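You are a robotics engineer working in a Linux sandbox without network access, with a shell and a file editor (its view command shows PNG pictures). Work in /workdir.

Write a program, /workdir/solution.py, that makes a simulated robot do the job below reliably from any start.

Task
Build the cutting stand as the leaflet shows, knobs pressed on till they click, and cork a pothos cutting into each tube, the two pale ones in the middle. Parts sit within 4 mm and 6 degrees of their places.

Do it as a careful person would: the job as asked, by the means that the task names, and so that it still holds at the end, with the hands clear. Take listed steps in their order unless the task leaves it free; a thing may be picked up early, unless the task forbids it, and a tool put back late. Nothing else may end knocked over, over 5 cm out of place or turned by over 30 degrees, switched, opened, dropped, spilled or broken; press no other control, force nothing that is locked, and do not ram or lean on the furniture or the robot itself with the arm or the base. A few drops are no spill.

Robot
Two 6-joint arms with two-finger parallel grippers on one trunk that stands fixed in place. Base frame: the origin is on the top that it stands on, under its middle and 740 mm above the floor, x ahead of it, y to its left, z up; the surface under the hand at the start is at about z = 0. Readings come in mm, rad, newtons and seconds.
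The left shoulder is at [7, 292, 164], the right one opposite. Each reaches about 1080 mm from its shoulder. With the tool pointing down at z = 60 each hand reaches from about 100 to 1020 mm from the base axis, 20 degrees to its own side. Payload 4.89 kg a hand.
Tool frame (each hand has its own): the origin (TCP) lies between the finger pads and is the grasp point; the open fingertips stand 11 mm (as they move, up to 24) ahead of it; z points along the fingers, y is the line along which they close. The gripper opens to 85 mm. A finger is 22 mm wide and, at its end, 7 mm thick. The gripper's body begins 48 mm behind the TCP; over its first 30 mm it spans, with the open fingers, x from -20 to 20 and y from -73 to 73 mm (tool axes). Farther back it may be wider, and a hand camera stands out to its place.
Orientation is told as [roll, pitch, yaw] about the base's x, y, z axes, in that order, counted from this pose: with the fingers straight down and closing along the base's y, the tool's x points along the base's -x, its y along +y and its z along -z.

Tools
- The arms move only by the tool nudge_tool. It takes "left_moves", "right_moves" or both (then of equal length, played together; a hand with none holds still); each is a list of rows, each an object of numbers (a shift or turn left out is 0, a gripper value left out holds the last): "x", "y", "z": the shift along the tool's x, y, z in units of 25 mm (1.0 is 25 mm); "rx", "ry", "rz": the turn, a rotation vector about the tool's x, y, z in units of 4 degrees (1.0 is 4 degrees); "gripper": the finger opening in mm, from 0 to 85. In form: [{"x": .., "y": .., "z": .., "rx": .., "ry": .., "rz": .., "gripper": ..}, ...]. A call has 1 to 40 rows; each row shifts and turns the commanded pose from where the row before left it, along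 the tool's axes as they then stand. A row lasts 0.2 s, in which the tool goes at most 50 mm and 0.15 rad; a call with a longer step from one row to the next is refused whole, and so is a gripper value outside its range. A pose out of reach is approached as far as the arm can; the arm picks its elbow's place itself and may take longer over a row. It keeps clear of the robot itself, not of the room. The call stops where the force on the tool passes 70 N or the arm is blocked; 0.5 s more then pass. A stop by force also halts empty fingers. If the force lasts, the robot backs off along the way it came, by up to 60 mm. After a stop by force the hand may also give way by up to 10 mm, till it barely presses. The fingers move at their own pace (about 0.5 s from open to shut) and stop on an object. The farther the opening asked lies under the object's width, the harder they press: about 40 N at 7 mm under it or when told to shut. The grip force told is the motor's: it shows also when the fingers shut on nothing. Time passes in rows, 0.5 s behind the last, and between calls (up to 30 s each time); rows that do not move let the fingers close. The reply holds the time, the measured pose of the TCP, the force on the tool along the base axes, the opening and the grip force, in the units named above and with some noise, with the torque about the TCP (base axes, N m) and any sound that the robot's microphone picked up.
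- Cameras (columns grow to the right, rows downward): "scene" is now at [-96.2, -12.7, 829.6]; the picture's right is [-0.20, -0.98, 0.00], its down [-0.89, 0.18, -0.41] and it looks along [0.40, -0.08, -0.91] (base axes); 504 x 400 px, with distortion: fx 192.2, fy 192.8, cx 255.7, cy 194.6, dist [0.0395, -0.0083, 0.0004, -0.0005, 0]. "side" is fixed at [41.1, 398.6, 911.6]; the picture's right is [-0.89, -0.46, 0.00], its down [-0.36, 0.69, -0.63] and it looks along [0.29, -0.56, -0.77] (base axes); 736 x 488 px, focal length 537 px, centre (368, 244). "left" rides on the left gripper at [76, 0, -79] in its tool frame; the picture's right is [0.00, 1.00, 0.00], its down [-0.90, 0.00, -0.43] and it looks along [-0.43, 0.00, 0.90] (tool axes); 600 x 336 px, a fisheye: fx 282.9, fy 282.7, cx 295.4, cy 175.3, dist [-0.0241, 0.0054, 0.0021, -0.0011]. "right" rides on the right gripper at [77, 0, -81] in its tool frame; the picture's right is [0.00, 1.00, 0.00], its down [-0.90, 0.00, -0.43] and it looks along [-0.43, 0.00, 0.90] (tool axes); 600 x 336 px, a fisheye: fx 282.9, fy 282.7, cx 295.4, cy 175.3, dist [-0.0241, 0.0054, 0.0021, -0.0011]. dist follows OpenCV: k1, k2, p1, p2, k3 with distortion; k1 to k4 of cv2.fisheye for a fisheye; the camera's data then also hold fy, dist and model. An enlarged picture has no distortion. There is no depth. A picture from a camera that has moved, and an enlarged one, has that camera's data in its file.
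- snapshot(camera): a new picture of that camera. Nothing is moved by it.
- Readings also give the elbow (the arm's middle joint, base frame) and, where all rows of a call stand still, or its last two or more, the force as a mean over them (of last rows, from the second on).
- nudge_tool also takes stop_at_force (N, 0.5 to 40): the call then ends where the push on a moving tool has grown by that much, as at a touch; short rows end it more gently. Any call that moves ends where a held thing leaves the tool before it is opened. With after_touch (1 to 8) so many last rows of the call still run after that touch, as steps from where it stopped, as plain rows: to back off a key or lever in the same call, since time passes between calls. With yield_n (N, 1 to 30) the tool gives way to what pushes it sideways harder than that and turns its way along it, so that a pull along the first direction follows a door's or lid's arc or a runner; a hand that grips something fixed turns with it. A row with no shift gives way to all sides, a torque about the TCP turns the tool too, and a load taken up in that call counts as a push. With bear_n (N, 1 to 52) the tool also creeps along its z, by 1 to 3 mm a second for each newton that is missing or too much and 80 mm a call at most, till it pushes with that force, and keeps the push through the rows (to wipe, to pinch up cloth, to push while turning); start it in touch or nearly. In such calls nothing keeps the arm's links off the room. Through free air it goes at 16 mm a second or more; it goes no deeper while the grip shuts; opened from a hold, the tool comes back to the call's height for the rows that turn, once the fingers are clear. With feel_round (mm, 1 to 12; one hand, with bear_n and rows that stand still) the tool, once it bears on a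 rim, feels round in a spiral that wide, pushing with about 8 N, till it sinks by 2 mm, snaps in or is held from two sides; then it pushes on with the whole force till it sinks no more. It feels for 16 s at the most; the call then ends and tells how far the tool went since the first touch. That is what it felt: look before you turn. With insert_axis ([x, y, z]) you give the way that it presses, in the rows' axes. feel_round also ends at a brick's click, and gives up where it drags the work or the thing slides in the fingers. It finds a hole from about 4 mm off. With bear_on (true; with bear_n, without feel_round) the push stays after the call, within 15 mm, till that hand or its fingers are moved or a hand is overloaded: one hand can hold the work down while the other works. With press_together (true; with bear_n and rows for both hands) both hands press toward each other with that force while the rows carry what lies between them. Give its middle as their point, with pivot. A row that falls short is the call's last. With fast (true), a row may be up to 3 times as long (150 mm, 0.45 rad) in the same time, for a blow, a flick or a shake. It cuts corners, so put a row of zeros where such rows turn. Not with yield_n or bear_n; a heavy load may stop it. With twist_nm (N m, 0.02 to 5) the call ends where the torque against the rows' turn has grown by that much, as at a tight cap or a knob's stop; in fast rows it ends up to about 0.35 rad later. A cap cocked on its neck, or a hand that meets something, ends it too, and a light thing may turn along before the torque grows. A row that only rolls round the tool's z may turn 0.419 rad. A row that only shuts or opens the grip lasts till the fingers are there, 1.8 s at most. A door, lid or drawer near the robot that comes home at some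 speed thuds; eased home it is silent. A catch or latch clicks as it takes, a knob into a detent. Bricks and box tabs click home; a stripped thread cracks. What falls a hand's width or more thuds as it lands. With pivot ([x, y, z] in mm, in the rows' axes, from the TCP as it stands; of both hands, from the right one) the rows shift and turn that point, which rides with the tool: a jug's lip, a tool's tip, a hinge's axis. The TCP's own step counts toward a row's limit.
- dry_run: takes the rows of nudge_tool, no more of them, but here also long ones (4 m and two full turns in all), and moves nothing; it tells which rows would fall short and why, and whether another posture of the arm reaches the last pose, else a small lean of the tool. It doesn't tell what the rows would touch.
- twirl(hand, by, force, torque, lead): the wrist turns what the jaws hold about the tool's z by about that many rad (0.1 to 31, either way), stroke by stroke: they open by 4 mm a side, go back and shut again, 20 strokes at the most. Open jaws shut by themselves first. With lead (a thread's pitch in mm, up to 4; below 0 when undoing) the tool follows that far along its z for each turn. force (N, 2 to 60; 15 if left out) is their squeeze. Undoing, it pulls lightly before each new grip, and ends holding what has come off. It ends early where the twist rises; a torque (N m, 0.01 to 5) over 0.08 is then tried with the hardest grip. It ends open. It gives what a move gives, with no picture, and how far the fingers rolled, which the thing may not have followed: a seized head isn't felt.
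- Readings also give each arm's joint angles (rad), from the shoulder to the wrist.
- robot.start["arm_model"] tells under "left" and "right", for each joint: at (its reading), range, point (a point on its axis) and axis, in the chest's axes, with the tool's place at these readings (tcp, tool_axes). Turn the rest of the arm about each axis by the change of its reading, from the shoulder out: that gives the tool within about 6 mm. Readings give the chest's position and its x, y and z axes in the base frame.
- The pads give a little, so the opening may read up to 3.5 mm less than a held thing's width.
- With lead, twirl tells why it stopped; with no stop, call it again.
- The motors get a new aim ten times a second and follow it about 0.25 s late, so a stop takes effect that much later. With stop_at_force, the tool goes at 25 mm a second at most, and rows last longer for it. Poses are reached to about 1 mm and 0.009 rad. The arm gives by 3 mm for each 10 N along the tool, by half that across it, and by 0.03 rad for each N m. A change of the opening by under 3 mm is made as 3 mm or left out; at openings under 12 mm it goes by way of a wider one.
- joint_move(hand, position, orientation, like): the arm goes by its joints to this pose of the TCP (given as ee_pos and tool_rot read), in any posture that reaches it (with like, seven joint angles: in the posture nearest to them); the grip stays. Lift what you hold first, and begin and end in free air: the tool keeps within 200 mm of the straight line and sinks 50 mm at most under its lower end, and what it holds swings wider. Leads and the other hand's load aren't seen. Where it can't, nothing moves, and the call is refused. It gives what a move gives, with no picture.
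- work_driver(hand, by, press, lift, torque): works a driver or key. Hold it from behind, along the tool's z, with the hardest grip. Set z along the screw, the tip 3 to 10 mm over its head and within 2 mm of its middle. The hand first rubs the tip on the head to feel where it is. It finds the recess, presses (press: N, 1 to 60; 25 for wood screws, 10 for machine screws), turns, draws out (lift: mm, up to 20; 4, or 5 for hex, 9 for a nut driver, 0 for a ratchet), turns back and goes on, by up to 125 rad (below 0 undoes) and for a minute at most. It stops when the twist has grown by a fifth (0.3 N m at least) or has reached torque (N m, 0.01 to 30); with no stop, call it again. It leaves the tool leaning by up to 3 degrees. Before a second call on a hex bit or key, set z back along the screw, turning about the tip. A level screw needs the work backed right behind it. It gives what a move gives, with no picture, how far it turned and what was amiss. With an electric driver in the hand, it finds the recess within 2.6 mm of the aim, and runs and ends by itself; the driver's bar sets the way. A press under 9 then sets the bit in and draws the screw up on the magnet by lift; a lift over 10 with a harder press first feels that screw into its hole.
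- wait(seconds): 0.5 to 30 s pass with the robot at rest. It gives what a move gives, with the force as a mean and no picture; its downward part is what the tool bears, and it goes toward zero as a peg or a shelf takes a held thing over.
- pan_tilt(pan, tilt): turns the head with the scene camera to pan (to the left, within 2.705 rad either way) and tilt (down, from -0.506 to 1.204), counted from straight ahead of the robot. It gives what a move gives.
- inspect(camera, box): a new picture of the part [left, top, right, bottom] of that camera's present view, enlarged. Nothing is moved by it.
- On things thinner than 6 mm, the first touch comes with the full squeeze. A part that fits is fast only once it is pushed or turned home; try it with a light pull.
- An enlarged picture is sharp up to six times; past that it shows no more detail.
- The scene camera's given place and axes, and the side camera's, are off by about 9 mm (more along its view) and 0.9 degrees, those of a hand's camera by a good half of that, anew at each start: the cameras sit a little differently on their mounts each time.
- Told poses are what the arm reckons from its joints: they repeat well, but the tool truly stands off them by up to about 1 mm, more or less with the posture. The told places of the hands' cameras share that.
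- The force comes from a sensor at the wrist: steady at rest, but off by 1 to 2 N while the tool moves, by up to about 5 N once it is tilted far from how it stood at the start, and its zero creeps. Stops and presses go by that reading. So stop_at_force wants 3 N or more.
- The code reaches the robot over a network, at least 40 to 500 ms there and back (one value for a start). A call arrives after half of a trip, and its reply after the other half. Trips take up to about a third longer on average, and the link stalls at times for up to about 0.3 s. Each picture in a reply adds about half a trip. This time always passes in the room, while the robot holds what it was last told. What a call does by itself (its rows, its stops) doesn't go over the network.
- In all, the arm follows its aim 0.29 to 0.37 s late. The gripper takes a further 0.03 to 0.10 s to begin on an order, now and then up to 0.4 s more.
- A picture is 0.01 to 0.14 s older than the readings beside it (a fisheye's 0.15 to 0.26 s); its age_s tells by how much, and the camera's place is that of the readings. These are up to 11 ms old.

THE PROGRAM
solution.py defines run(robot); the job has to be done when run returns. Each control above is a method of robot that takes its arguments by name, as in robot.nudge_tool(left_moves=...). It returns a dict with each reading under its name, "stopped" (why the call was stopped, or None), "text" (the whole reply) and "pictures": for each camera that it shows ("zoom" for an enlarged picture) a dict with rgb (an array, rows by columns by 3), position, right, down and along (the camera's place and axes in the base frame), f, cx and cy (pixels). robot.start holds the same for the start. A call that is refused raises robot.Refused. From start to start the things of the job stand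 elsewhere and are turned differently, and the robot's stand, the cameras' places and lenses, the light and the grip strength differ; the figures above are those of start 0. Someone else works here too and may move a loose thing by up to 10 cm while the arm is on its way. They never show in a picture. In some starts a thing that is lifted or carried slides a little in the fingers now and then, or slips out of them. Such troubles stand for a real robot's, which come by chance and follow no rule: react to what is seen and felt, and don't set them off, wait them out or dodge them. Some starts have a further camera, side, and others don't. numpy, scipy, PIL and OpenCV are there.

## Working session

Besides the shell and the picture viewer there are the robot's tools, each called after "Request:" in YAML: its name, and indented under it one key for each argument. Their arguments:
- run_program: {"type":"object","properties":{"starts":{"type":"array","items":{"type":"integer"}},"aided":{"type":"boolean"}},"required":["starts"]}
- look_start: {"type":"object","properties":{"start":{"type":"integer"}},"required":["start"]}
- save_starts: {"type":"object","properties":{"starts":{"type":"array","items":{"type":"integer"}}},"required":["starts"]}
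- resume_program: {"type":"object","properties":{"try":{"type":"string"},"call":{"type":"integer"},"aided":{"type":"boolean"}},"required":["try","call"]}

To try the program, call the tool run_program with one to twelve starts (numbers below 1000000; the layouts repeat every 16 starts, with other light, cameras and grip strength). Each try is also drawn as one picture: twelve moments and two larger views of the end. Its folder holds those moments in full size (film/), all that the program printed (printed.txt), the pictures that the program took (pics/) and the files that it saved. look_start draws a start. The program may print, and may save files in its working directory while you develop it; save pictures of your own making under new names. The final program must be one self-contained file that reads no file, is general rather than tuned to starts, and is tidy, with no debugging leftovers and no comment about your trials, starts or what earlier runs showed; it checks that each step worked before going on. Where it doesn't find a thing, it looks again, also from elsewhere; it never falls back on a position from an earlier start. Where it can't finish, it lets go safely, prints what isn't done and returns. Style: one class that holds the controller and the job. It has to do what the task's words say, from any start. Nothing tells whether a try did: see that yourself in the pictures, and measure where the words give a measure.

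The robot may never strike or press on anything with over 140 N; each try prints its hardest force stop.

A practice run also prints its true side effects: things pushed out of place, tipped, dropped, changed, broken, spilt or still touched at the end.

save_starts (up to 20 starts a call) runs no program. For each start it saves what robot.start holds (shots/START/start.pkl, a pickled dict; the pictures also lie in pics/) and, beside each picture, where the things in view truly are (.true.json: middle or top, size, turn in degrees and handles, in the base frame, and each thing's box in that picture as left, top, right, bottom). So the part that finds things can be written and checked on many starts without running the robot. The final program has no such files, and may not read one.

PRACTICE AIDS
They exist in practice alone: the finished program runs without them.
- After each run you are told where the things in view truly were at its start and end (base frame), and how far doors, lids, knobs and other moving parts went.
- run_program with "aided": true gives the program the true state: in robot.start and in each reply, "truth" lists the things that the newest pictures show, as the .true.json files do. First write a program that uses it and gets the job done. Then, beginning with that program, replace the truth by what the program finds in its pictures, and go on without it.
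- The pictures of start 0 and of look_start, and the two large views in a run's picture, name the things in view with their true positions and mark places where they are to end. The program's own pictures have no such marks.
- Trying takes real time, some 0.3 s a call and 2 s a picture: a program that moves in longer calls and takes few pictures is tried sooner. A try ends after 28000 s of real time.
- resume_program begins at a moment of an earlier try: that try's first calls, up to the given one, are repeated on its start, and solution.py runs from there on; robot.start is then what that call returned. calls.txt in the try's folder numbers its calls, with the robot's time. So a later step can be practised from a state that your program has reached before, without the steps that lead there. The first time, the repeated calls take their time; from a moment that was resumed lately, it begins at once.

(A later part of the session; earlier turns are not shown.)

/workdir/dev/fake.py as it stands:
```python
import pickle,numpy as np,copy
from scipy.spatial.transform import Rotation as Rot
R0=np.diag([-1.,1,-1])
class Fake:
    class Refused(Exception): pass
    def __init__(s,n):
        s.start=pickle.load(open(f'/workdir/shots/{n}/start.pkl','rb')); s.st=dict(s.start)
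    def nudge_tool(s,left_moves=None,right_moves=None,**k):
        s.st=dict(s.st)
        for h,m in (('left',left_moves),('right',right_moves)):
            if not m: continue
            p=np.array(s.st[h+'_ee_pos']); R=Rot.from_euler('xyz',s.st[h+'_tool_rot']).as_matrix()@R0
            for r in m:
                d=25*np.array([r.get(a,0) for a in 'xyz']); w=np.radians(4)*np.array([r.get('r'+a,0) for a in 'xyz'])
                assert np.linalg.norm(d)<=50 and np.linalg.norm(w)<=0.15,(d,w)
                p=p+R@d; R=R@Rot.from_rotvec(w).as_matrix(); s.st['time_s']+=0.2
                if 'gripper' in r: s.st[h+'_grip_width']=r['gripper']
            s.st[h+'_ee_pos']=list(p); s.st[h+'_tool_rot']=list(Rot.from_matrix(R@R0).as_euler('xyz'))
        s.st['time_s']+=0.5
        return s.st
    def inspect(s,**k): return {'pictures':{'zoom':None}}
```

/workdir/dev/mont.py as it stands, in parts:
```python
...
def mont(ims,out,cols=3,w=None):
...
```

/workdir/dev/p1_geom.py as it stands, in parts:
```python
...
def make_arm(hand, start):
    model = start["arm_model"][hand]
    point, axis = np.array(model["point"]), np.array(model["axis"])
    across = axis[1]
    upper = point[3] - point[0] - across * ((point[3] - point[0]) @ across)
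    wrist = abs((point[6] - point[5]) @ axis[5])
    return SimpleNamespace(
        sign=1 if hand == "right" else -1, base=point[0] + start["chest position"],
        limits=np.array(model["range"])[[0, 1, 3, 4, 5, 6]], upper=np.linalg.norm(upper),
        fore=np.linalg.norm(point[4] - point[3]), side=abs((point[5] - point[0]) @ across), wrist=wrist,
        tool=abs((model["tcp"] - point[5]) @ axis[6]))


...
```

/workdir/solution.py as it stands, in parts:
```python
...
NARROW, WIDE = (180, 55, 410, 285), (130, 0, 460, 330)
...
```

Request:
run_program:
  starts: [0,1,2,4,5,7,8,9]

```text
start 0: the program ran to its end; ended at 53 s after 25 calls; force stops 0; side effects: none; picture: runs/008_start0/film.png
truly, at the start (base frame, mm): stand plinth middle [336.0, -36.0, 14.0], turned -89.0 degrees; wooden upright middle [422.0, -4.0, 9.0], turned 91.0 degrees; wooden upright middle [464.0, -182.0, 9.0], turned -126.0 degrees; tube rail middle [235.0, -57.0, 8.0], turned -88.0 degrees; glass tube middle [238.0, 207.0, 79.0], turned 91.0 degrees; glass tube middle [294.0, 208.0, 79.0], turned 91.0 degrees; glass tube middle [350.0, 209.0, 79.0], turned 91.0 degrees; glass tube middle [406.0, 210.0, 79.0], turned 91.0 degrees; dark pothos cutting middle [194.0, -364.0, 94.0], turned -144.0 degrees; pale pothos cutting middle [351.0, -456.0, 20.0], turned 104.0 degrees; pale pothos cutting middle [446.0, -486.0, 12.0], turned -24.0 degrees; dark pothos cutting middle [457.0, -282.0, 25.0], turned -18.0 degrees; brass knob middle [61.0, 91.0, 12.0], turned -89.0 degrees; brass knob middle [163.0, -32.0, 12.0], turned 65.0 degrees; cutting stand leaflet middle [634.0, -115.0, 133.0], turned -92.0 degrees; cutting holder middle [346.0, -322.0, 51.0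], turned -88.0 degrees
truly, at the end (base frame, mm): stand plinth middle [336.0, -36.0, 14.0], turned -89.0 degrees; wooden upright middle [422.0, -4.0, 9.0], turned 91.0 degrees; wooden upright middle [464.0, -182.0, 9.0], turned -126.0 degrees; tube rail middle [235.0, -57.0, 8.0], turned -88.0 degrees; glass tube middle [238.0, 207.0, 79.0], turned 91.0 degrees; glass tube middle [294.0, 208.0, 79.0], turned 91.0 degrees; glass tube middle [350.0, 209.0, 79.0], turned 91.0 degrees; glass tube middle [406.0, 210.0, 79.0], turned 91.0 degrees; dark pothos cutting middle [194.0, -364.0, 94.0], turned -144.0 degrees; pale pothos cutting middle [351.0, -456.0, 20.0], turned 104.0 degrees; pale pothos cutting middle [446.0, -486.0, 12.0], turned -24.0 degrees; dark pothos cutting middle [457.0, -282.0, 25.0], turned -18.0 degrees; brass knob middle [61.0, 91.0, 12.0], turned -89.0 degrees; brass knob middle [163.0, -32.0, 12.0], turned 65.0 degrees
right (480, -330, 0) True [ 0.1  0.2 -0.3] 0.21 None 5.4
right (230, -330, 0) True [-0.   0.2  0.2] 0.23 None 8.4
right (200, -90, 0) True [-0.1  0.4  0.2] 0.17 None 11.4
right (450, -70, 0) True [0.4 0.1 0.5] 0.22 None 14.2
right (300, -20, 0) True [0.3 0.3 0. ] 0.21 None 17.9
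right (300, -20, 0) True [-0.   0.4 -0.2] 0.24 None 23.9
left (430, 100, 0) True [-0.2  0.1  0.8] 0.27 None 31.3
left (400, 320, 0) True [0.3 0.  0.5] 0.28 None 33.9
left (170, 220, 0) True [-0.3  0.2  0.2] 0.22 None 37.0
left (300, 20, 0) True [-0.3  0.1  0.3] 0.25 None 41.8
left (300, 20, 0) True [-0.1 -0.3  0.6] 0.15 None 47.8
50.40910363197327

start 1: the program ran to its end; ended at 51 s after 25 calls; force stops 0; side effects: none; picture: runs/008_start1/film.png
truly, at the start (base frame, mm): stand plinth middle [360.0, -61.0, 14.0], turned -88.0 degrees; wooden upright middle [457.0, 76.0, 9.0], turned 94.0 degrees; wooden upright middle [458.0, -173.0, 9.0], turned -101.0 degrees; tube rail middle [229.0, -70.0, 8.0], turned -89.0 degrees; glass tube middle [209.0, 183.0, 79.0], turned 90.0 degrees; glass tube middle [265.0, 183.0, 79.0], turned 90.0 degrees; glass tube middle [321.0, 184.0, 79.0], turned 90.0 degrees; glass tube middle [377.0, 184.0, 79.0], turned 90.0 degrees; dark pothos cutting middle [303.0, -261.0, 15.0], turned 82.0 degrees; pale pothos cutting middle [224.0, -372.0, 19.0], turned 24.0 degrees; pale pothos cutting middle [456.0, -321.0, 101.0], turned -172.0 degrees; dark pothos cutting middle [568.0, -301.0, 14.0], turned -131.0 degrees; brass knob middle [101.0, 106.0, 12.0], turned 169.0 degrees; brass knob middle [156.0, 42.0, 12.0], turned 129.0 degrees; cutting stand leaflet middle [630.0, -38.0, 133.0], turned -90.0 degrees; spacer batten middle [496.0, 430.0, 10.0], turned -180.0 degrees
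truly, at the end (base frame, mm): stand plinth middle [360.0, -61.0, 14.0], turned -88.0 degrees; wooden upright middle [457.0, 76.0, 9.0], turned 94.0 degrees; wooden upright middle [458.0, -173.0, 9.0], turned -101.0 degrees; tube rail middle [229.0, -70.0, 8.0], turned -89.0 degrees; glass tube middle [209.0, 183.0, 79.0], turned 90.0 degrees; glass tube middle [265.0, 183.0, 79.0], turned 90.0 degrees; glass tube middle [321.0, 184.0, 79.0], turned 90.0 degrees; glass tube middle [377.0, 184.0, 79.0], turned 90.0 degrees; dark pothos cutting middle [303.0, -261.0, 15.0], turned 82.0 degrees; pale pothos cutting middle [224.0, -372.0, 19.0], turned 24.0 degrees; pale pothos cutting middle [456.0, -321.0, 101.0], turned -172.0 degrees; dark pothos cutting middle [568.0, -301.0, 14.0], turned -131.0 degrees; brass knob middle [101.0, 106.0, 12.0], turned 169.0 degrees; brass knob middle [156.0, 42.0, 12.0], turned 129.0 degrees
right (480, -330, 0) True [0.2 0.  0.3] 0.24 None 5.5
right (230, -330, 0) True [-0.2  0.1  0.3] 0.27 None 8.1
right (200, -90, 0) True [-0.4 -0.2  0.7] 0.19 None 10.9
right (450, -70, 0) True [-0.3  0.   0.5] 0.16 None 13.6
right (300, -20, 0) True [-0.1 -0.1  0.8] 0.29 None 17.1
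right (300, -20, 0) True [-0.2 -0.1  0.4] 0.17 None 22.9
left (430, 100, 0) True [-0.4 -0.  -0.3] 0.35 None 30.1
left (400, 320, 0) True [-0.3  0.5 -0.2] 0.39 None 32.5
left (170, 220, 0) True [-0.9  0.1  0. ] 0.27 None 35.4
left (300, 20, 0) True [-0.3 -0.2 -0.4] 0.18 None 40.0
left (300, 20, 0) True [-0.2 -0.1 -0.2] 0.31 None 45.8
51.375969886779785

start 2: the program ran to its end; ended at 51 s after 25 calls; force stops 0; side effects: none; picture: runs/008_start2/film.png
truly, at the start (base frame, mm): stand plinth middle [362.0, -53.0, 14.0], turned -87.0 degrees; wooden upright middle [458.0, 42.0, 9.0], turned 97.0 degrees; wooden upright middle [484.0, -117.0, 9.0], turned -83.0 degrees; tube rail middle [206.0, -24.0, 8.0], turned -93.0 degrees; glass tube middle [361.0, 229.0, 79.0], turned 87.0 degrees; glass tube middle [417.0, 226.0, 79.0], turned 87.0 degrees; glass tube middle [473.0, 224.0, 79.0], turned 87.0 degrees; glass tube middle [529.0, 221.0, 79.0], turned 87.0 degrees; dark pothos cutting middle [196.0, -24.0, 30.0], turned -139.0 degrees; pale pothos cutting middle [149.0, -172.0, 19.0], turned 46.0 degrees; pale pothos cutting middle [547.0, -376.0, 11.0], turned 169.0 degrees; dark pothos cutting middle [505.0, -414.0, 26.0], turned 103.0 degrees; brass knob middle [254.0, 196.0, 12.0], turned 152.0 degrees; brass knob middle [109.0, 197.0, 12.0], turned 109.0 degrees; board stack leaflet middle [628.0, 510.0, 133.0], turned -90.0 degrees; cutting stand leaflet middle [629.0, -53.0, 133.0], turned -88.0 degrees
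truly, at the end (base frame, mm): stand plinth middle [362.0, -53.0, 14.0], turned -87.0 degrees; wooden upright middle [458.0, 42.0, 9.0], turned 97.0 degrees; wooden upright middle [484.0, -117.0, 9.0], turned -83.0 degrees; tube rail middle [206.0, -24.0, 8.0], turned -93.0 degrees; glass tube middle [361.0, 229.0, 79.0], turned 87.0 degrees; glass tube middle [417.0, 226.0, 79.0], turned 87.0 degrees; glass tube middle [473.0, 224.0, 79.0], turned 87.0 degrees; glass tube middle [529.0, 221.0, 79.0], turned 87.0 degrees; dark pothos cutting middle [196.0, -24.0, 30.0], turned -139.0 degrees; pale pothos cutting middle [149.0, -172.0, 19.0], turned 46.0 degrees; pale pothos cutting middle [547.0, -376.0, 11.0], turned 169.0 degrees; dark pothos cutting middle [505.0, -414.0, 26.0], turned 103.0 degrees; brass knob middle [254.0, 196.0, 12.0], turned 152.0 degrees; brass knob middle [109.0, 197.0, 12.0], turned 109.0 degrees
right (480, -330, 0) True [0.1 0.4 0.3] 0.16 None 4.7
right (230, -330, 0) True [-0.2 -0.2  0.4] 0.16 None 7.4
right (200, -90, 0) True [-0.1  0.2  0.3] 0.13 None 10.6
right (450, -70, 0) True [-0.2 -0.  -0.1] 0.28 None 13.3
right (300, -20, 0) True [-0.6  0.1 -0.5] 0.08 None 16.8
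right (300, -20, 0) True [ 0.1  0.6 -0.2] 0.16 None 22.8
left (430, 100, 0) True [ 0.1 -0.1 -0. ] 0.25 None 30.1
left (400, 320, 0) True [-0.1  0.5  0.7] 0.32 None 32.6
left (170, 220, 0) True [0.5 0.6 0.3] 0.29 None 35.5
left (300, 20, 0) True [-0.2  0.2  0.1] 0.18 None 40.2
left (300, 20, 0) True [ 0.5 -0.  -0.3] 0.19 None 46.2
49.99480128288269

start 4: the program ran to its end; ended at 49 s after 25 calls; force stops 0; side effects: none; picture: runs/008_start4/film.png
truly, at the start (base frame, mm): stand plinth middle [346.0, 52.0, 14.0], turned -94.0 degrees; wooden upright middle [457.0, 191.0, 9.0], turned 96.0 degrees; wooden upright middle [471.0, -41.0, 9.0], turned -92.0 degrees; tube rail middle [229.0, 9.0, 8.0], turned -89.0 degrees; glass tube middle [266.0, 348.0, 79.0], turned 88.0 degrees; glass tube middle [322.0, 347.0, 79.0], turned 88.0 degrees; glass tube middle [378.0, 345.0, 79.0], turned 88.0 degrees; glass tube middle [434.0, 343.0, 79.0], turned 88.0 degrees; dark pothos cutting middle [153.0, -123.0, 14.0], turned -133.0 degrees; pale pothos cutting middle [114.0, 23.0, 33.0], turned 48.0 degrees; pale pothos cutting middle [626.0, -215.0, 12.0], turned -6.0 degrees; dark pothos cutting middle [357.0, -277.0, 21.0], turned -151.0 degrees; brass knob middle [91.0, 25.0, 12.0], turned 49.0 degrees; brass knob middle [88.0, 195.0, 12.0], turned 147.0 degrees; cutting holder middle [353.0, -242.0, 51.0], turned -90.0 degrees; tube holder middle [350.0, 346.0, 21.0], turned -92.0 degrees
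truly, at the end (base frame, mm): stand plinth middle [346.0, 52.0, 14.0], turned -94.0 degrees; wooden upright middle [457.0, 191.0, 9.0], turned 96.0 degrees; wooden upright middle [471.0, -41.0, 9.0], turned -92.0 degrees; tube rail middle [229.0, 9.0, 8.0], turned -89.0 degrees; glass tube middle [266.0, 348.0, 79.0], turned 88.0 degrees; glass tube middle [322.0, 347.0, 79.0], turned 88.0 degrees; glass tube middle [378.0, 345.0, 79.0], turned 88.0 degrees; glass tube middle [434.0, 343.0, 79.0], turned 88.0 degrees; dark pothos cutting middle [153.0, -123.0, 14.0], turned -133.0 degrees; pale pothos cutting middle [114.0, 23.0, 33.0], turned 48.0 degrees; pale pothos cutting middle [626.0, -215.0, 12.0], turned -6.0 degrees; dark pothos cutting middle [357.0, -277.0, 21.0], turned -151.0 degrees; brass knob middle [91.0, 25.0, 12.0], turned 49.0 degrees; brass knob middle [88.0, 195.0, 12.0], turned 147.0 degrees
right (480, -330, 0) True [-0.1  0.2 -0. ] 0.23 None 4.5
right (230, -330, 0) True [0.1 0.3 0.4] 0.21 None 7.1
right (200, -90, 0) True [-0.4  0.8  0.2] 0.14 None 9.9
right (450, -70, 0) True [0.2 0.4 0.4] 0.22 None 12.4
right (300, -20, 0) True [-0.3  0.2  0.5] 0.19 None 15.8
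right (300, -20, 0) True [ 0.6  0.6 -0. ] 0.24 None 21.6
left (430, 100, 0) True [ 0.2 -0.3 -1.1] 0.25 None 28.6
left (400, 320, 0) True [-0.1  0.2 -0.3] 0.24 None 31.0
left (170, 220, 0) True [ 0.1 -0.  -0.5] 0.36 None 33.8
left (300, 20, 0) True [ 0.4 -0.1 -0.7] 0.07 None 38.3
left (300, 20, 0) True [-0.1 -0.9 -0.9] 0.2 None 44.1
47.877622842788696

start 5: the program ran to its end; ended at 56 s after 25 calls; force stops 0; side effects: none; picture: runs/008_start5/film.png
truly, at the start (base frame, mm): stand plinth middle [359.0, 38.0, 14.0], turned -92.0 degrees; wooden upright middle [457.0, 126.0, 9.0], turned 78.0 degrees; wooden upright middle [468.0, -29.0, 9.0], turned -83.0 degrees; tube rail middle [252.0, 51.0, 8.0], turned -86.0 degrees; glass tube middle [339.0, 330.0, 79.0], turned 95.0 degrees; glass tube middle [395.0, 333.0, 79.0], turned 92.0 degrees; glass tube middle [451.0, 335.0, 79.0], turned 92.0 degrees; glass tube middle [507.0, 338.0, 79.0], turned 92.0 degrees; dark pothos cutting middle [11.0, -146.0, 14.0], turned -74.0 degrees; pale pothos cutting middle [247.0, -229.0, 101.0], turned 168.0 degrees; pale pothos cutting middle [430.0, -387.0, 12.0], turned -166.0 degrees; dark pothos cutting middle [170.0, 20.0, 14.0], turned 29.0 degrees; brass knob middle [191.0, 260.0, 12.0], turned -50.0 degrees; brass knob middle [36.0, 123.0, 12.0], turned 33.0 degrees; board stack leaflet middle [628.0, 610.0, 133.0], turned -90.0 degrees; cutting holder middle [287.0, -237.0, 51.0], turned -101.0 degrees
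truly, at the end (base frame, mm): stand plinth middle [359.0, 38.0, 14.0], turned -92.0 degrees; wooden upright middle [457.0, 126.0, 9.0], turned 78.0 degrees; wooden upright middle [468.0, -29.0, 9.0], turned -83.0 degrees; tube rail middle [252.0, 51.0, 8.0], turned -86.0 degrees; glass tube middle [339.0, 330.0, 79.0], turned 95.0 degrees; glass tube middle [395.0, 333.0, 79.0], turned 92.0 degrees; glass tube middle [451.0, 335.0, 79.0], turned 92.0 degrees; glass tube middle [507.0, 338.0, 79.0], turned 92.0 degrees; dark pothos cutting middle [11.0, -146.0, 14.0], turned -74.0 degrees; pale pothos cutting middle [247.0, -229.0, 101.0], turned 168.0 degrees; pale pothos cutting middle [430.0, -387.0, 12.0], turned -166.0 degrees; dark pothos cutting middle [170.0, 20.0, 14.0], turned 29.0 degrees; brass knob middle [191.0, 260.0, 12.0], turned -50.0 degrees; brass knob middle [36.0, 123.0, 12.0], turned 33.0 degrees
right (480, -330, 0) True [ 0.1 -0.1  0.3] 0.29 None 5.4
right (230, -330, 0) True [-0.2 -0.1 -0. ] 0.29 None 8.4
right (200, -90, 0) True [-0.6  0.  -0.5] 0.19 None 11.8
right (450, -70, 0) True [ 0.4 -0.9 -0.3] 0.21 None 14.8
right (300, -20, 0) True [-0.3  0.2  0.1] 0.15 None 18.7
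right (300, -20, 0) True [ 0.3 -0.1  0.1] 0.43 None 25.0
left (430, 100, 0) True [ 0.3 -0.3  0.3] 0.23 None 32.9
left (400, 320, 0) True [-0.4  0.2 -0.5] 0.2 None 35.8
left (170, 220, 0) True [0.  0.1 0.6] 0.21 None 39.0
left (300, 20, 0) True [ 0.  -0.   0.6] 0.14 None 44.1
left (300, 20, 0) True [-0.3 -0.3  0.3] 0.34 None 50.4
53.565945863723755

start 7: the program ran to its end; ended at 50 s after 25 calls; force stops 0; side effects: none; picture: runs/008_start7/film.png
truly, at the start (base frame, mm): stand plinth middle [335.0, 19.0, 14.0], turned -87.0 degrees; wooden upright middle [467.0, 133.0, 9.0], turned 87.0 degrees; wooden upright middle [467.0, -56.0, 9.0], turned -96.0 degrees; tube rail middle [168.0, 72.0, 8.0], turned 102.0 degrees; glass tube middle [304.0, 277.0, 79.0], turned 93.0 degrees; glass tube middle [360.0, 280.0, 79.0], turned 93.0 degrees; glass tube middle [416.0, 283.0, 79.0], turned 93.0 degrees; glass tube middle [472.0, 286.0, 79.0], turned 93.0 degrees; dark pothos cutting middle [123.0, 87.0, 19.0], turned -114.0 degrees; pale pothos cutting middle [201.0, -110.0, 28.0], turned -103.0 degrees; pale pothos cutting middle [404.0, -233.0, 101.0], turned -156.0 degrees; dark pothos cutting middle [448.0, -341.0, 14.0], turned 128.0 degrees; brass knob middle [186.0, 358.0, 12.0], turned 96.0 degrees; brass knob middle [240.0, 355.0, 12.0], turned -135.0 degrees; spacer batten middle [439.0, 530.0, 10.0], turned -180.0 degrees; spacer batten middle [382.0, 530.0, 10.0], turned 180.0 degrees
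truly, at the end (base frame, mm): stand plinth middle [335.0, 19.0, 14.0], turned -87.0 degrees; wooden upright middle [467.0, 133.0, 9.0], turned 87.0 degrees; wooden upright middle [467.0, -56.0, 9.0], turned -96.0 degrees; tube rail middle [168.0, 72.0, 8.0], turned 102.0 degrees; glass tube middle [304.0, 277.0, 79.0], turned 93.0 degrees; glass tube middle [360.0, 280.0, 79.0], turned 93.0 degrees; glass tube middle [416.0, 283.0, 79.0], turned 93.0 degrees; glass tube middle [472.0, 286.0, 79.0], turned 93.0 degrees; dark pothos cutting middle [123.0, 87.0, 19.0], turned -114.0 degrees; pale pothos cutting middle [201.0, -110.0, 28.0], turned -103.0 degrees; pale pothos cutting middle [404.0, -233.0, 101.0], turned -156.0 degrees; dark pothos cutting middle [448.0, -341.0, 14.0], turned 128.0 degrees; brass knob middle [186.0, 358.0, 12.0], turned 96.0 degrees; brass knob middle [240.0, 355.0, 12.0], turned -135.0 degrees
right (480, -330, 0) True [ 0.3 -0.3  0. ] 0.38 None 4.7
right (230, -330, 0) True [-0.1 -0.1  0.3] 0.32 None 7.3
right (200, -90, 0) True [-0.1  0.1 -0.2] 0.3 None 10.2
right (450, -70, 0) True [-0.2 -0.4 -0.5] 0.26 None 12.8
right (300, -20, 0) True [-0.   0.  -0.1] 0.18 None 16.3
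right (300, -20, 0) True [-0.1 -0.  -0.1] 0.34 None 22.1
left (430, 100, 0) True [0.1 0.2 0.2] 0.31 None 29.3
left (400, 320, 0) True [-0.2  0.3 -0.2] 0.27 None 31.7
left (170, 220, 0) True [0.2 0.6 0.6] 0.19 None 34.5
left (300, 20, 0) True [ 0.1 -0.2 -0.1] 0.25 None 39.2
left (300, 20, 0) True [-0.4  0.1  0.4] 0.09 None 45.0
51.26198172569275

start 8: the program ran to its end; ended at 50 s after 25 calls; force stops 0; side effects: none; picture: runs/008_start8/film.png
truly, at the start (base frame, mm): stand plinth middle [379.0, -82.0, 14.0], turned -90.0 degrees; wooden upright middle [481.0, 23.0, 9.0], turned 99.0 degrees; wooden upright middle [473.0, -133.0, 9.0], turned -37.0 degrees; tube rail middle [216.0, -67.0, 8.0], turned -89.0 degrees; glass tube middle [228.0, 232.0, 79.0], turned 76.0 degrees; glass tube middle [282.0, 218.0, 79.0], turned 76.0 degrees; glass tube middle [336.0, 204.0, 79.0], turned 76.0 degrees; glass tube middle [391.0, 190.0, 79.0], turned 76.0 degrees; dark pothos cutting middle [214.0, -256.0, 14.0], turned -105.0 degrees; pale pothos cutting middle [183.0, -204.0, 16.0], turned -71.0 degrees; pale pothos cutting middle [527.0, -217.0, 19.0], turned -8.0 degrees; dark pothos cutting middle [218.0, -166.0, 23.0], turned -100.0 degrees; brass knob middle [277.0, 5.0, 12.0], turned -34.0 degrees; brass knob middle [152.0, 294.0, 12.0], turned 142.0 degrees; cutting holder middle [340.0, -317.0, 51.0], turned -90.0 degrees; cutting stand leaflet middle [629.0, -32.0, 133.0], turned -89.0 degrees
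truly, at the end (base frame, mm): stand plinth middle [379.0, -82.0, 14.0], turned -90.0 degrees; wooden upright middle [481.0, 23.0, 9.0], turned 99.0 degrees; wooden upright middle [473.0, -133.0, 9.0], turned -37.0 degrees; tube rail middle [216.0, -67.0, 8.0], turned -89.0 degrees; glass tube middle [228.0, 232.0, 79.0], turned 76.0 degrees; glass tube middle [282.0, 218.0, 79.0], turned 76.0 degrees; glass tube middle [336.0, 204.0, 79.0], turned 76.0 degrees; glass tube middle [391.0, 190.0, 79.0], turned 76.0 degrees; dark pothos cutting middle [214.0, -256.0, 14.0], turned -105.0 degrees; pale pothos cutting middle [183.0, -204.0, 16.0], turned -71.0 degrees; pale pothos cutting middle [527.0, -217.0, 19.0], turned -8.0 degrees; dark pothos cutting middle [218.0, -166.0, 23.0], turned -100.0 degrees; brass knob middle [277.0, 5.0, 12.0], turned -34.0 degrees; brass knob middle [152.0, 294.0, 12.0], turned 142.0 degrees
right (480, -330, 0) True [-0.1  0.2 -0.3] 0.21 None 5.0
right (230, -330, 0) True [-0.1  0.3 -0. ] 0.21 None 7.6
right (200, -90, 0) True [0.6 0.8 0.3] 0.21 None 10.4
right (450, -70, 0) True [0.3 0.7 0.1] 0.14 None 13.0
right (300, -20, 0) True [-0.   0.6 -0.1] 0.15 None 16.4
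right (300, -20, 0) True [0.2 0.8 0.6] 0.23 None 22.2
left (430, 100, 0) True [ 0.  -0.2  0.4] 0.19 None 29.3
left (400, 320, 0) True [-0.5 -0.1  0.5] 0.23 None 31.7
left (170, 220, 0) True [-0.8 -0.9  0.3] 0.14 None 34.5
left (300, 20, 0) True [-1.  -0.7  0.4] 0.13 None 39.1
left (300, 20, 0) True [-0.1 -0.7  0.6] 0.3 None 44.9
48.1373348236084

start 9: the program ran to its end; ended at 54 s after 25 calls; force stops 0; side effects: none; picture: runs/008_start9/film.png
truly, at the start (base frame, mm): stand plinth middle [327.0, -16.0, 14.0], turned -93.0 degrees; wooden upright middle [441.0, 92.0, 9.0], turned 87.0 degrees; wooden upright middle [430.0, -99.0, 9.0], turned -90.0 degrees; tube rail middle [180.0, -23.0, 8.0], turned -81.0 degrees; glass tube middle [244.0, 247.0, 79.0], turned 83.0 degrees; glass tube middle [300.0, 239.0, 79.0], turned 83.0 degrees; glass tube middle [355.0, 232.0, 79.0], turned 83.0 degrees; glass tube middle [411.0, 225.0, 79.0], turned 83.0 degrees; dark pothos cutting middle [296.0, -382.0, 14.0], turned -85.0 degrees; pale pothos cutting middle [275.0, -257.0, 101.0], turned 179.0 degrees; pale pothos cutting middle [395.0, -347.0, 12.0], turned -103.0 degrees; dark pothos cutting middle [387.0, -408.0, 14.0], turned 61.0 degrees; brass knob middle [95.0, -108.0, 12.0], turned -138.0 degrees; brass knob middle [97.0, 224.0, 12.0], turned -49.0 degrees; cutting stand leaflet middle [583.0, 6.0, 133.0], turned -91.0 degrees; cutting holder middle [316.0, -257.0, 51.0], turned -90.0 degrees
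truly, at the end (base frame, mm): stand plinth middle [327.0, -16.0, 14.0], turned -93.0 degrees; wooden upright middle [441.0, 92.0, 9.0], turned 87.0 degrees; wooden upright middle [430.0, -99.0, 9.0], turned -90.0 degrees; tube rail middle [180.0, -23.0, 8.0], turned -81.0 degrees; glass tube middle [244.0, 247.0, 79.0], turned 83.0 degrees; glass tube middle [300.0, 239.0, 79.0], turned 83.0 degrees; glass tube middle [355.0, 232.0, 79.0], turned 83.0 degrees; glass tube middle [411.0, 225.0, 79.0], turned 83.0 degrees; dark pothos cutting middle [296.0, -382.0, 14.0], turned -85.0 degrees; pale pothos cutting middle [275.0, -257.0, 101.0], turned 179.0 degrees; pale pothos cutting middle [395.0, -347.0, 12.0], turned -103.0 degrees; dark pothos cutting middle [387.0, -408.0, 14.0], turned 61.0 degrees; brass knob middle [95.0, -108.0, 12.0], turned -138.0 degrees; brass knob middle [97.0, 224.0, 12.0], turned -49.0 degrees
right (480, -330, 0) True [0.  0.2 0.1] 0.18 None 5.5
right (230, -330, 0) True [0.2 0.  0.2] 0.18 None 8.4
right (200, -90, 0) True [-0.4  0.9  0.3] 0.15 None 11.5
right (450, -70, 0) True [0.3 0.1 0.4] 0.25 None 14.4
right (300, -20, 0) True [-0.   0.5 -0.1] 0.15 None 18.1
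right (300, -20, 0) True [-0.4  0.7 -0.3] 0.32 None 24.4
left (430, 100, 0) True [ 0.2 -0.4 -0.1] 0.12 None 31.9
left (400, 320, 0) True [-0.4 -0.2 -0.2] 0.36 None 34.7
left (170, 220, 0) True [-0.3 -0.7 -0.5] 0.15 None 37.8
left (300, 20, 0) True [ 0.1 -0.3 -0.4] 0.11 None 42.8
left (300, 20, 0) True [-0.4 -0.8 -0.4] 0.3 None 48.9
54.1160626411438
```

```bash
cd /workdir
sed -i 's/^            print(h,tgt,ok.*/            if not ok: print(h,tgt,ok)/' solution.py; cp solution.py dev/survey_run.py
```

```text
(no output)
```

Request:
run_program:
  starts: [3,6,10,11,12,13,14,15]

```text
start 3: the program ran to its end; ended at 60 s after 25 calls; force stops 0; side effects: none; picture: runs/009_start3/film.png
truly, at the start (base frame, mm): stand plinth middle [351.0, 20.0, 14.0], turned -80.0 degrees; wooden upright middle [495.0, 94.0, 9.0], turned 93.0 degrees; wooden upright middle [479.0, -93.0, 9.0], turned -93.0 degrees; tube rail middle [231.0, 27.0, 8.0], turned -89.0 degrees; glass tube middle [302.0, 292.0, 79.0], turned 107.0 degrees; glass tube middle [356.0, 309.0, 79.0], turned 107.0 degrees; glass tube middle [409.0, 325.0, 79.0], turned 107.0 degrees; glass tube middle [463.0, 342.0, 79.0], turned 107.0 degrees; dark pothos cutting middle [113.0, -241.0, 14.0], turned -83.0 degrees; pale pothos cutting middle [313.0, -220.0, 101.0], turned -175.0 degrees; pale pothos cutting middle [418.0, -340.0, 12.0], turned 124.0 degrees; dark pothos cutting middle [118.0, -124.0, 14.0], turned 104.0 degrees; brass knob middle [179.0, 344.0, 12.0], turned -160.0 degrees; brass knob middle [131.0, 160.0, 12.0], turned 31.0 degrees; cutting holder middle [354.0, -220.0, 51.0], turned -90.0 degrees; cutting stand leaflet middle [634.0, 60.0, 133.0],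 turned -90.0 degrees
truly, at the end (base frame, mm): stand plinth middle [351.0, 20.0, 14.0], turned -80.0 degrees; wooden upright middle [495.0, 94.0, 9.0], turned 93.0 degrees; wooden upright middle [479.0, -93.0, 9.0], turned -93.0 degrees; tube rail middle [231.0, 27.0, 8.0], turned -89.0 degrees; glass tube middle [302.0, 292.0, 79.0], turned 107.0 degrees; glass tube middle [356.0, 309.0, 79.0], turned 107.0 degrees; glass tube middle [409.0, 325.0, 79.0], turned 107.0 degrees; glass tube middle [463.0, 342.0, 79.0], turned 107.0 degrees; dark pothos cutting middle [113.0, -241.0, 14.0], turned -83.0 degrees; pale pothos cutting middle [313.0, -220.0, 101.0], turned -175.0 degrees; pale pothos cutting middle [418.0, -340.0, 12.0], turned 124.0 degrees; dark pothos cutting middle [118.0, -124.0, 14.0], turned 104.0 degrees; brass knob middle [179.0, 344.0, 12.0], turned -160.0 degrees; brass knob middle [131.0, 160.0, 12.0], turned 31.0 degrees
75.2738881111145

start 6: the program ran to its end; ended at 54 s after 25 calls; force stops 0; side effects: none; picture: runs/009_start6/film.png
truly, at the start (base frame, mm): stand plinth middle [368.0, -77.0, 14.0], turned -90.0 degrees; wooden upright middle [490.0, 39.0, 9.0], turned 91.0 degrees; wooden upright middle [473.0, -107.0, 9.0], turned -88.0 degrees; tube rail middle [221.0, -21.0, 8.0], turned -83.0 degrees; glass tube middle [312.0, 195.0, 79.0], turned 89.0 degrees; glass tube middle [368.0, 194.0, 79.0], turned 89.0 degrees; glass tube middle [424.0, 193.0, 79.0], turned 89.0 degrees; glass tube middle [480.0, 191.0, 79.0], turned 89.0 degrees; dark pothos cutting middle [153.0, -11.0, 19.0], turned -115.0 degrees; pale pothos cutting middle [358.0, -154.0, 36.0], turned -78.0 degrees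; pale pothos cutting middle [483.0, -331.0, 101.0], turned -158.0 degrees; dark pothos cutting middle [192.0, -271.0, 14.0], turned 125.0 degrees; brass knob middle [224.0, 226.0, 12.0], turned -137.0 degrees; brass knob middle [107.0, -109.0, 12.0], turned -120.0 degrees; cutting stand leaflet middle [628.0, -60.0, 133.0], turned -90.0 degrees; board stack leaflet middle [628.0, 510.0, 133.0], turned -90.0 degrees
truly, at the end (base frame, mm): stand plinth middle [368.0, -77.0, 14.0], turned -90.0 degrees; wooden upright middle [490.0, 39.0, 9.0], turned 91.0 degrees; wooden upright middle [473.0, -107.0, 9.0], turned -88.0 degrees; tube rail middle [221.0, -21.0, 8.0], turned -83.0 degrees; glass tube middle [312.0, 195.0, 79.0], turned 89.0 degrees; glass tube middle [368.0, 194.0, 79.0], turned 89.0 degrees; glass tube middle [424.0, 193.0, 79.0], turned 89.0 degrees; glass tube middle [480.0, 191.0, 79.0], turned 89.0 degrees; dark pothos cutting middle [153.0, -11.0, 19.0], turned -115.0 degrees; pale pothos cutting middle [358.0, -154.0, 36.0], turned -78.0 degrees; pale pothos cutting middle [483.0, -331.0, 101.0], turned -158.0 degrees; dark pothos cutting middle [192.0, -271.0, 14.0], turned 125.0 degrees; brass knob middle [224.0, 226.0, 12.0], turned -137.0 degrees; brass knob middle [107.0, -109.0, 12.0], turned -120.0 degrees
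66.859370470047

start 10: the program ran to its end; ended at 60 s after 25 calls; force stops 0; side effects: none; picture: runs/009_start10/film.png
truly, at the start (base frame, mm): stand plinth middle [354.0, -77.0, 14.0], turned -99.0 degrees; wooden upright middle [469.0, 33.0, 9.0], turned 90.0 degrees; wooden upright middle [469.0, -153.0, 9.0], turned -90.0 degrees; tube rail middle [229.0, -70.0, 8.0], turned -89.0 degrees; glass tube middle [232.0, 187.0, 79.0], turned 98.0 degrees; glass tube middle [287.0, 194.0, 79.0], turned 98.0 degrees; glass tube middle [343.0, 202.0, 79.0], turned 98.0 degrees; glass tube middle [398.0, 209.0, 79.0], turned 98.0 degrees; dark pothos cutting middle [167.0, -154.0, 19.0], turned -46.0 degrees; pale pothos cutting middle [145.0, -140.0, 20.0], turned 38.0 degrees; pale pothos cutting middle [453.0, -483.0, 12.0], turned 167.0 degrees; dark pothos cutting middle [601.0, -250.0, 16.0], turned 140.0 degrees; brass knob middle [84.0, 203.0, 12.0], turned -26.0 degrees; brass knob middle [113.0, -50.0, 12.0], turned 47.0 degrees; cutting stand leaflet middle [620.0, -32.0, 133.0], turned -94.0 degrees; cutting holder middle [354.0, -320.0, 51.0], turned -90.0 degrees
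truly, at the end (base frame, mm): stand plinth middle [354.0, -77.0, 14.0], turned -99.0 degrees; wooden upright middle [469.0, 33.0, 9.0], turned 90.0 degrees; wooden upright middle [469.0, -153.0, 9.0], turned -90.0 degrees; tube rail middle [229.0, -70.0, 8.0], turned -89.0 degrees; glass tube middle [232.0, 187.0, 79.0], turned 98.0 degrees; glass tube middle [287.0, 194.0, 79.0], turned 98.0 degrees; glass tube middle [343.0, 202.0, 79.0], turned 98.0 degrees; glass tube middle [398.0, 209.0, 79.0], turned 98.0 degrees; dark pothos cutting middle [167.0, -154.0, 19.0], turned -46.0 degrees; pale pothos cutting middle [145.0, -140.0, 20.0], turned 38.0 degrees; pale pothos cutting middle [453.0, -483.0, 12.0], turned 167.0 degrees; dark pothos cutting middle [601.0, -250.0, 16.0], turned 140.0 degrees; brass knob middle [84.0, 203.0, 12.0], turned -26.0 degrees; brass knob middle [113.0, -50.0, 12.0], turned 47.0 degrees
74.3803162574768

start 11: the program ran to its end; ended at 55 s after 25 calls; force stops 0; side effects: none; picture: runs/009_start11/film.png
truly, at the start (base frame, mm): stand plinth middle [372.0, 94.0, 14.0], turned -90.0 degrees; wooden upright middle [489.0, 212.0, 9.0], turned 89.0 degrees; wooden upright middle [486.0, -27.0, 9.0], turned -95.0 degrees; tube rail middle [238.0, 76.0, 8.0], turned -90.0 degrees; glass tube middle [325.0, 354.0, 79.0], turned 93.0 degrees; glass tube middle [381.0, 357.0, 79.0], turned 93.0 degrees; glass tube middle [437.0, 359.0, 79.0], turned 93.0 degrees; glass tube middle [493.0, 362.0, 79.0], turned 93.0 degrees; dark pothos cutting middle [242.0, -53.0, 45.0], turned -64.0 degrees; pale pothos cutting middle [229.0, -35.0, 27.0], turned -126.0 degrees; pale pothos cutting middle [592.0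, -177.0, 19.0], turned -86.0 degrees; dark pothos cutting middle [250.0, 112.0, 29.0], turned -42.0 degrees; brass knob middle [131.0, 280.0, 12.0], turned 90.0 degrees; brass knob middle [123.0, 160.0, 12.0], turned 93.0 degrees; board stack leaflet middle [628.0, 660.0, 133.0], turned -90.0 degrees; spacer batten middle [496.0, 580.0, 10.0], turned -180.0 degrees
truly, at the end (base frame, mm): stand plinth middle [372.0, 94.0, 14.0], turned -90.0 degrees; wooden upright middle [489.0, 212.0, 9.0], turned 89.0 degrees; wooden upright middle [486.0, -27.0, 9.0], turned -95.0 degrees; tube rail middle [238.0, 76.0, 8.0], turned -90.0 degrees; glass tube middle [325.0, 354.0, 79.0], turned 93.0 degrees; glass tube middle [381.0, 357.0, 79.0], turned 93.0 degrees; glass tube middle [437.0, 359.0, 79.0], turned 93.0 degrees; glass tube middle [493.0, 362.0, 79.0], turned 93.0 degrees; dark pothos cutting middle [242.0, -53.0, 45.0], turned -64.0 degrees; pale pothos cutting middle [229.0, -35.0, 27.0], turned -126.0 degrees; pale pothos cutting middle [592.0, -177.0, 19.0], turned -86.0 degrees; dark pothos cutting middle [250.0, 112.0, 29.0], turned -42.0 degrees; brass knob middle [131.0, 280.0, 12.0], turned 90.0 degrees; brass knob middle [123.0, 160.0, 12.0], turned 93.0 degrees
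67.35201120376587

start 12: the program ran to its end; ended at 59 s after 25 calls; force stops 0; side effects: none; picture: runs/009_start12/film.png
truly, at the start (base frame, mm): stand plinth middle [345.0, -43.0, 14.0], turned -95.0 degrees; wooden upright middle [468.0, 42.0, 9.0], turned 96.0 degrees; wooden upright middle [469.0, -172.0, 9.0], turned -64.0 degrees; tube rail middle [234.0, -68.0, 8.0], turned -90.0 degrees; glass tube middle [330.0, 212.0, 79.0], turned 90.0 degrees; glass tube middle [386.0, 212.0, 79.0], turned 90.0 degrees; glass tube middle [442.0, 212.0, 79.0], turned 90.0 degrees; glass tube middle [498.0, 211.0, 79.0], turned 90.0 degrees; dark pothos cutting middle [424.0, -253.0, 62.0], turned -161.0 degrees; pale pothos cutting middle [75.0, -183.0, 19.0], turned -28.0 degrees; pale pothos cutting middle [541.0, -330.0, 19.0], turned -152.0 degrees; dark pothos cutting middle [345.0, -394.0, 69.0], turned -97.0 degrees; brass knob middle [64.0, 207.0, 12.0], turned 18.0 degrees; brass knob middle [158.0, 91.0, 12.0], turned -15.0 degrees; board stack leaflet middle [628.0, 510.0, 133.0], turned -90.0 degrees; cutting stand leaflet middle [639.0, -53.0, 133.0], turned -90.0 degrees
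truly, at the end (base frame, mm): stand plinth middle [345.0, -43.0, 14.0], turned -95.0 degrees; wooden upright middle [468.0, 42.0, 9.0], turned 96.0 degrees; wooden upright middle [469.0, -172.0, 9.0], turned -64.0 degrees; tube rail middle [234.0, -68.0, 8.0], turned -90.0 degrees; glass tube middle [330.0, 212.0, 79.0], turned 90.0 degrees; glass tube middle [386.0, 212.0, 79.0], turned 90.0 degrees; glass tube middle [442.0, 212.0, 79.0], turned 90.0 degrees; glass tube middle [498.0, 211.0, 79.0], turned 90.0 degrees; dark pothos cutting middle [424.0, -253.0, 62.0], turned -161.0 degrees; pale pothos cutting middle [75.0, -183.0, 19.0], turned -28.0 degrees; pale pothos cutting middle [541.0, -330.0, 19.0], turned -152.0 degrees; dark pothos cutting middle [345.0, -394.0, 69.0], turned -97.0 degrees; brass knob middle [64.0, 207.0, 12.0], turned 18.0 degrees; brass knob middle [158.0, 91.0, 12.0], turned -15.0 degrees
70.96664309501648

start 13: the program ran to its end; ended at 51 s after 25 calls; force stops 0; side effects: none; picture: runs/009_start13/film.png
truly, at the start (base frame, mm): stand plinth middle [372.0, -70.0, 14.0], turned -92.0 degrees; wooden upright middle [475.0, 84.0, 9.0], turned 100.0 degrees; wooden upright middle [477.0, -167.0, 9.0], turned -84.0 degrees; tube rail middle [155.0, -49.0, 8.0], turned -93.0 degrees; glass tube middle [291.0, 235.0, 79.0], turned 81.0 degrees; glass tube middle [346.0, 226.0, 79.0], turned 81.0 degrees; glass tube middle [402.0, 218.0, 79.0], turned 81.0 degrees; glass tube middle [457.0, 210.0, 79.0], turned 81.0 degrees; dark pothos cutting middle [278.0, -260.0, 14.0], turned 1.0 degrees; pale pothos cutting middle [299.0, -220.0, 12.0], turned -157.0 degrees; pale pothos cutting middle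 [533.0, -478.0, 12.0], turned 140.0 degrees; dark pothos cutting middle [297.0, -124.0, 28.0], turned -140.0 degrees; brass knob middle [110.0, 194.0, 12.0], turned -125.0 degrees; brass knob middle [193.0, 187.0, 12.0], turned -117.0 degrees; cutting stand leaflet middle [627.0, -45.0, 133.0], turned -89.0 degrees; cutting holder middle [459.0, -346.0, 51.0], turned -97.0 degrees
truly, at the end (base frame, mm): stand plinth middle [372.0, -70.0, 14.0], turned -92.0 degrees; wooden upright middle [475.0, 84.0, 9.0], turned 100.0 degrees; wooden upright middle [477.0, -167.0, 9.0], turned -84.0 degrees; tube rail middle [155.0, -49.0, 8.0], turned -93.0 degrees; glass tube middle [291.0, 235.0, 79.0], turned 81.0 degrees; glass tube middle [346.0, 226.0, 79.0], turned 81.0 degrees; glass tube middle [402.0, 218.0, 79.0], turned 81.0 degrees; glass tube middle [457.0, 210.0, 79.0], turned 81.0 degrees; dark pothos cutting middle [278.0, -260.0, 14.0], turned 1.0 degrees; pale pothos cutting middle [299.0, -220.0, 12.0], turned -157.0 degrees; pale pothos cutting middle [533.0, -478.0, 12.0], turned 140.0 degrees; dark pothos cutting middle [297.0, -124.0, 28.0], turned -140.0 degrees; brass knob middle [110.0, 194.0, 12.0], turned -125.0 degrees; brass knob middle [193.0, 187.0, 12.0], turned -117.0 degrees
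64.43450546264648

start 14: the program ran to its end; ended at 59 s after 25 calls; force stops 0; side effects: none; picture: runs/009_start14/film.png
truly, at the start (base frame, mm): stand plinth middle [304.0, 103.0, 14.0], turned 89.0 degrees; wooden upright middle [417.0, 169.0, 9.0], turned 89.0 degrees; wooden upright middle [409.0, -47.0, 9.0], turned -139.0 degrees; tube rail middle [136.0, 94.0, 8.0], turned -81.0 degrees; glass tube middle [252.0, 343.0, 79.0], turned 105.0 degrees; glass tube middle [306.0, 357.0, 79.0], turned 105.0 degrees; glass tube middle [360.0, 372.0, 79.0], turned 105.0 degrees; glass tube middle [414.0, 386.0, 79.0], turned 105.0 degrees; dark pothos cutting middle [189.0, -20.0, 32.0], turned 122.0 degrees; pale pothos cutting middle [174.0, -268.0, 11.0], turned 78.0 degrees; pale pothos cutting middle [420.0, -157.0, 9.0], turned 83.0 degrees; dark pothos cutting middle [271.0, -310.0, 14.0], turned -85.0 degrees; brass knob middle [146.0, 309.0, 12.0], turned -103.0 degrees; brass knob middle [-60.0, 310.0, 12.0], turned -149.0 degrees; cutting stand leaflet middle [569.0, 53.0, 133.0], turned -85.0 degrees; board stack leaflet middle [578.0, 660.0, 133.0], turned -90.0 degrees
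truly, at the end (base frame, mm): stand plinth middle [304.0, 103.0, 14.0], turned 89.0 degrees; wooden upright middle [417.0, 169.0, 9.0], turned 89.0 degrees; wooden upright middle [409.0, -47.0, 9.0], turned -139.0 degrees; tube rail middle [136.0, 94.0, 8.0], turned -81.0 degrees; glass tube middle [252.0, 343.0, 79.0], turned 105.0 degrees; glass tube middle [306.0, 357.0, 79.0], turned 105.0 degrees; glass tube middle [360.0, 372.0, 79.0], turned 105.0 degrees; glass tube middle [414.0, 386.0, 79.0], turned 105.0 degrees; dark pothos cutting middle [189.0, -20.0, 32.0], turned 122.0 degrees; pale pothos cutting middle [174.0, -268.0, 11.0], turned 78.0 degrees; pale pothos cutting middle [420.0, -157.0, 9.0], turned 83.0 degrees; dark pothos cutting middle [271.0, -310.0, 14.0], turned -85.0 degrees; brass knob middle [146.0, 309.0, 12.0], turned -103.0 degrees; brass knob middle [-60.0, 310.0, 12.0], turned -149.0 degrees
70.568199634552

start 15: the program ran to its end; ended at 52 s after 25 calls; force stops 0; side effects: none; picture: runs/009_start15/film.png
truly, at the start (base frame, mm): stand plinth middle [352.0, -82.0, 14.0], turned -89.0 degrees; wooden upright middle [475.0, 66.0, 9.0], turned 94.0 degrees; wooden upright middle [443.0, -175.0, 9.0], turned -90.0 degrees; tube rail middle [229.0, -70.0, 8.0], turned -89.0 degrees; glass tube middle [271.0, 194.0, 79.0], turned 92.0 degrees; glass tube middle [326.0, 196.0, 79.0], turned 92.0 degrees; glass tube middle [382.0, 198.0, 79.0], turned 92.0 degrees; glass tube middle [438.0, 200.0, 79.0], turned 92.0 degrees; dark pothos cutting middle [267.0, -374.0, 14.0], turned -80.0 degrees; pale pothos cutting middle [81.0, -196.0, 19.0], turned -53.0 degrees; pale pothos cutting middle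 [486.0, -278.0, 19.0], turned 163.0 degrees; dark pothos cutting middle [183.0, -191.0, 14.0], turned 33.0 degrees; brass knob middle [202.0, 209.0, 12.0], turned -133.0 degrees; brass knob middle [86.0, -4.0, 12.0], turned 174.0 degrees; cutting stand leaflet middle [628.0, -60.0, 133.0], turned -90.0 degrees; tube holder middle [354.0, 197.0, 21.0], turned -88.0 degrees
truly, at the end (base frame, mm): stand plinth middle [352.0, -82.0, 14.0], turned -89.0 degrees; wooden upright middle [475.0, 66.0, 9.0], turned 94.0 degrees; wooden upright middle [443.0, -175.0, 9.0], turned -90.0 degrees; tube rail middle [229.0, -70.0, 8.0], turned -89.0 degrees; glass tube middle [271.0, 194.0, 79.0], turned 92.0 degrees; glass tube middle [326.0, 196.0, 79.0], turned 92.0 degrees; glass tube middle [382.0, 198.0, 79.0], turned 92.0 degrees; glass tube middle [438.0, 200.0, 79.0], turned 92.0 degrees; dark pothos cutting middle [267.0, -374.0, 14.0], turned -80.0 degrees; pale pothos cutting middle [81.0, -196.0, 19.0], turned -53.0 degrees; pale pothos cutting middle [486.0, -278.0, 19.0], turned 163.0 degrees; dark pothos cutting middle [183.0, -191.0, 14.0], turned 33.0 degrees; brass knob middle [202.0, 209.0, 12.0], turned -133.0 degrees; brass knob middle [86.0, -4.0, 12.0], turned 174.0 degrees
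63.107877254486084
```

```bash
cd /workdir; cat > dev/data.py <<'EOF'
import pickle,glob,json,numpy as np
def survey(s): return pickle.load(open(glob.glob(f'/workdir/runs/00[89]_start{s}/log.pkl')[0],'rb'))
def truth(s):
    T={}
    for n in (s%16,s%16+16,s%16+32):
        for f in glob.glob(f'/workdir/shots/{n}/pics/*.true.json'):
            for t in json.load(open(f))['things']:
                if not any(k[0]==t['name'] and np.linalg.norm(np.subtract(k[1],t['centre']))<4 for k in T): T[(t['name'],tuple(t['centre']))]=t
    return list(T.values())
EOF
python3 - <<'EOF'
import sys; sys.path.insert(0,'dev')
from data import *; from mont import mont; import cv2
def crop(s):
    L=survey(s); p=L[0]['pic'] if s in() else None
    out=[]
    U,V=np.meshgrid(np.arange(200,-620,-1.7),np.arange(760,-60,-1.7))
    best=np.full(U.shape,1e9); im=np.zeros(U.shape+(3,),'u1')
    for l in L[:4]:
        p=l['pic']; P=np.stack([V,U,0*U+10],-1)-p['position']; zz=P@p['along']
        u=(P@p['right']/zz*p['f']+p['cx']).astype('f4'); v=(P@p['down']/zz*p['f']+p['cy']).astype('f4')
        d=np.hypot(u-300,(v-260))+1e4*((u<0)|(u>599)|(v<0)|(v>599))+400*((v>380)&(np.abs(u-300)>140))
        m=d<best; best[m]=d[m]; im[m]=cv2.remap(p['rgb'],u,v,cv2.INTER_LINEAR)[m]
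    im=im[...,::-1].copy(); im=(255*(im/255.)**0.8).astype('u1'); cv2.putText(im,str(s),(5,25),0,0.9,(0,255,255),2)
    return im
mont([crop(s) for s in range(8)],'v/a.png',4); mont([crop(s) for s in range(8,16)],'v/b.png',4)
EOF
```

```text
(no output)
```

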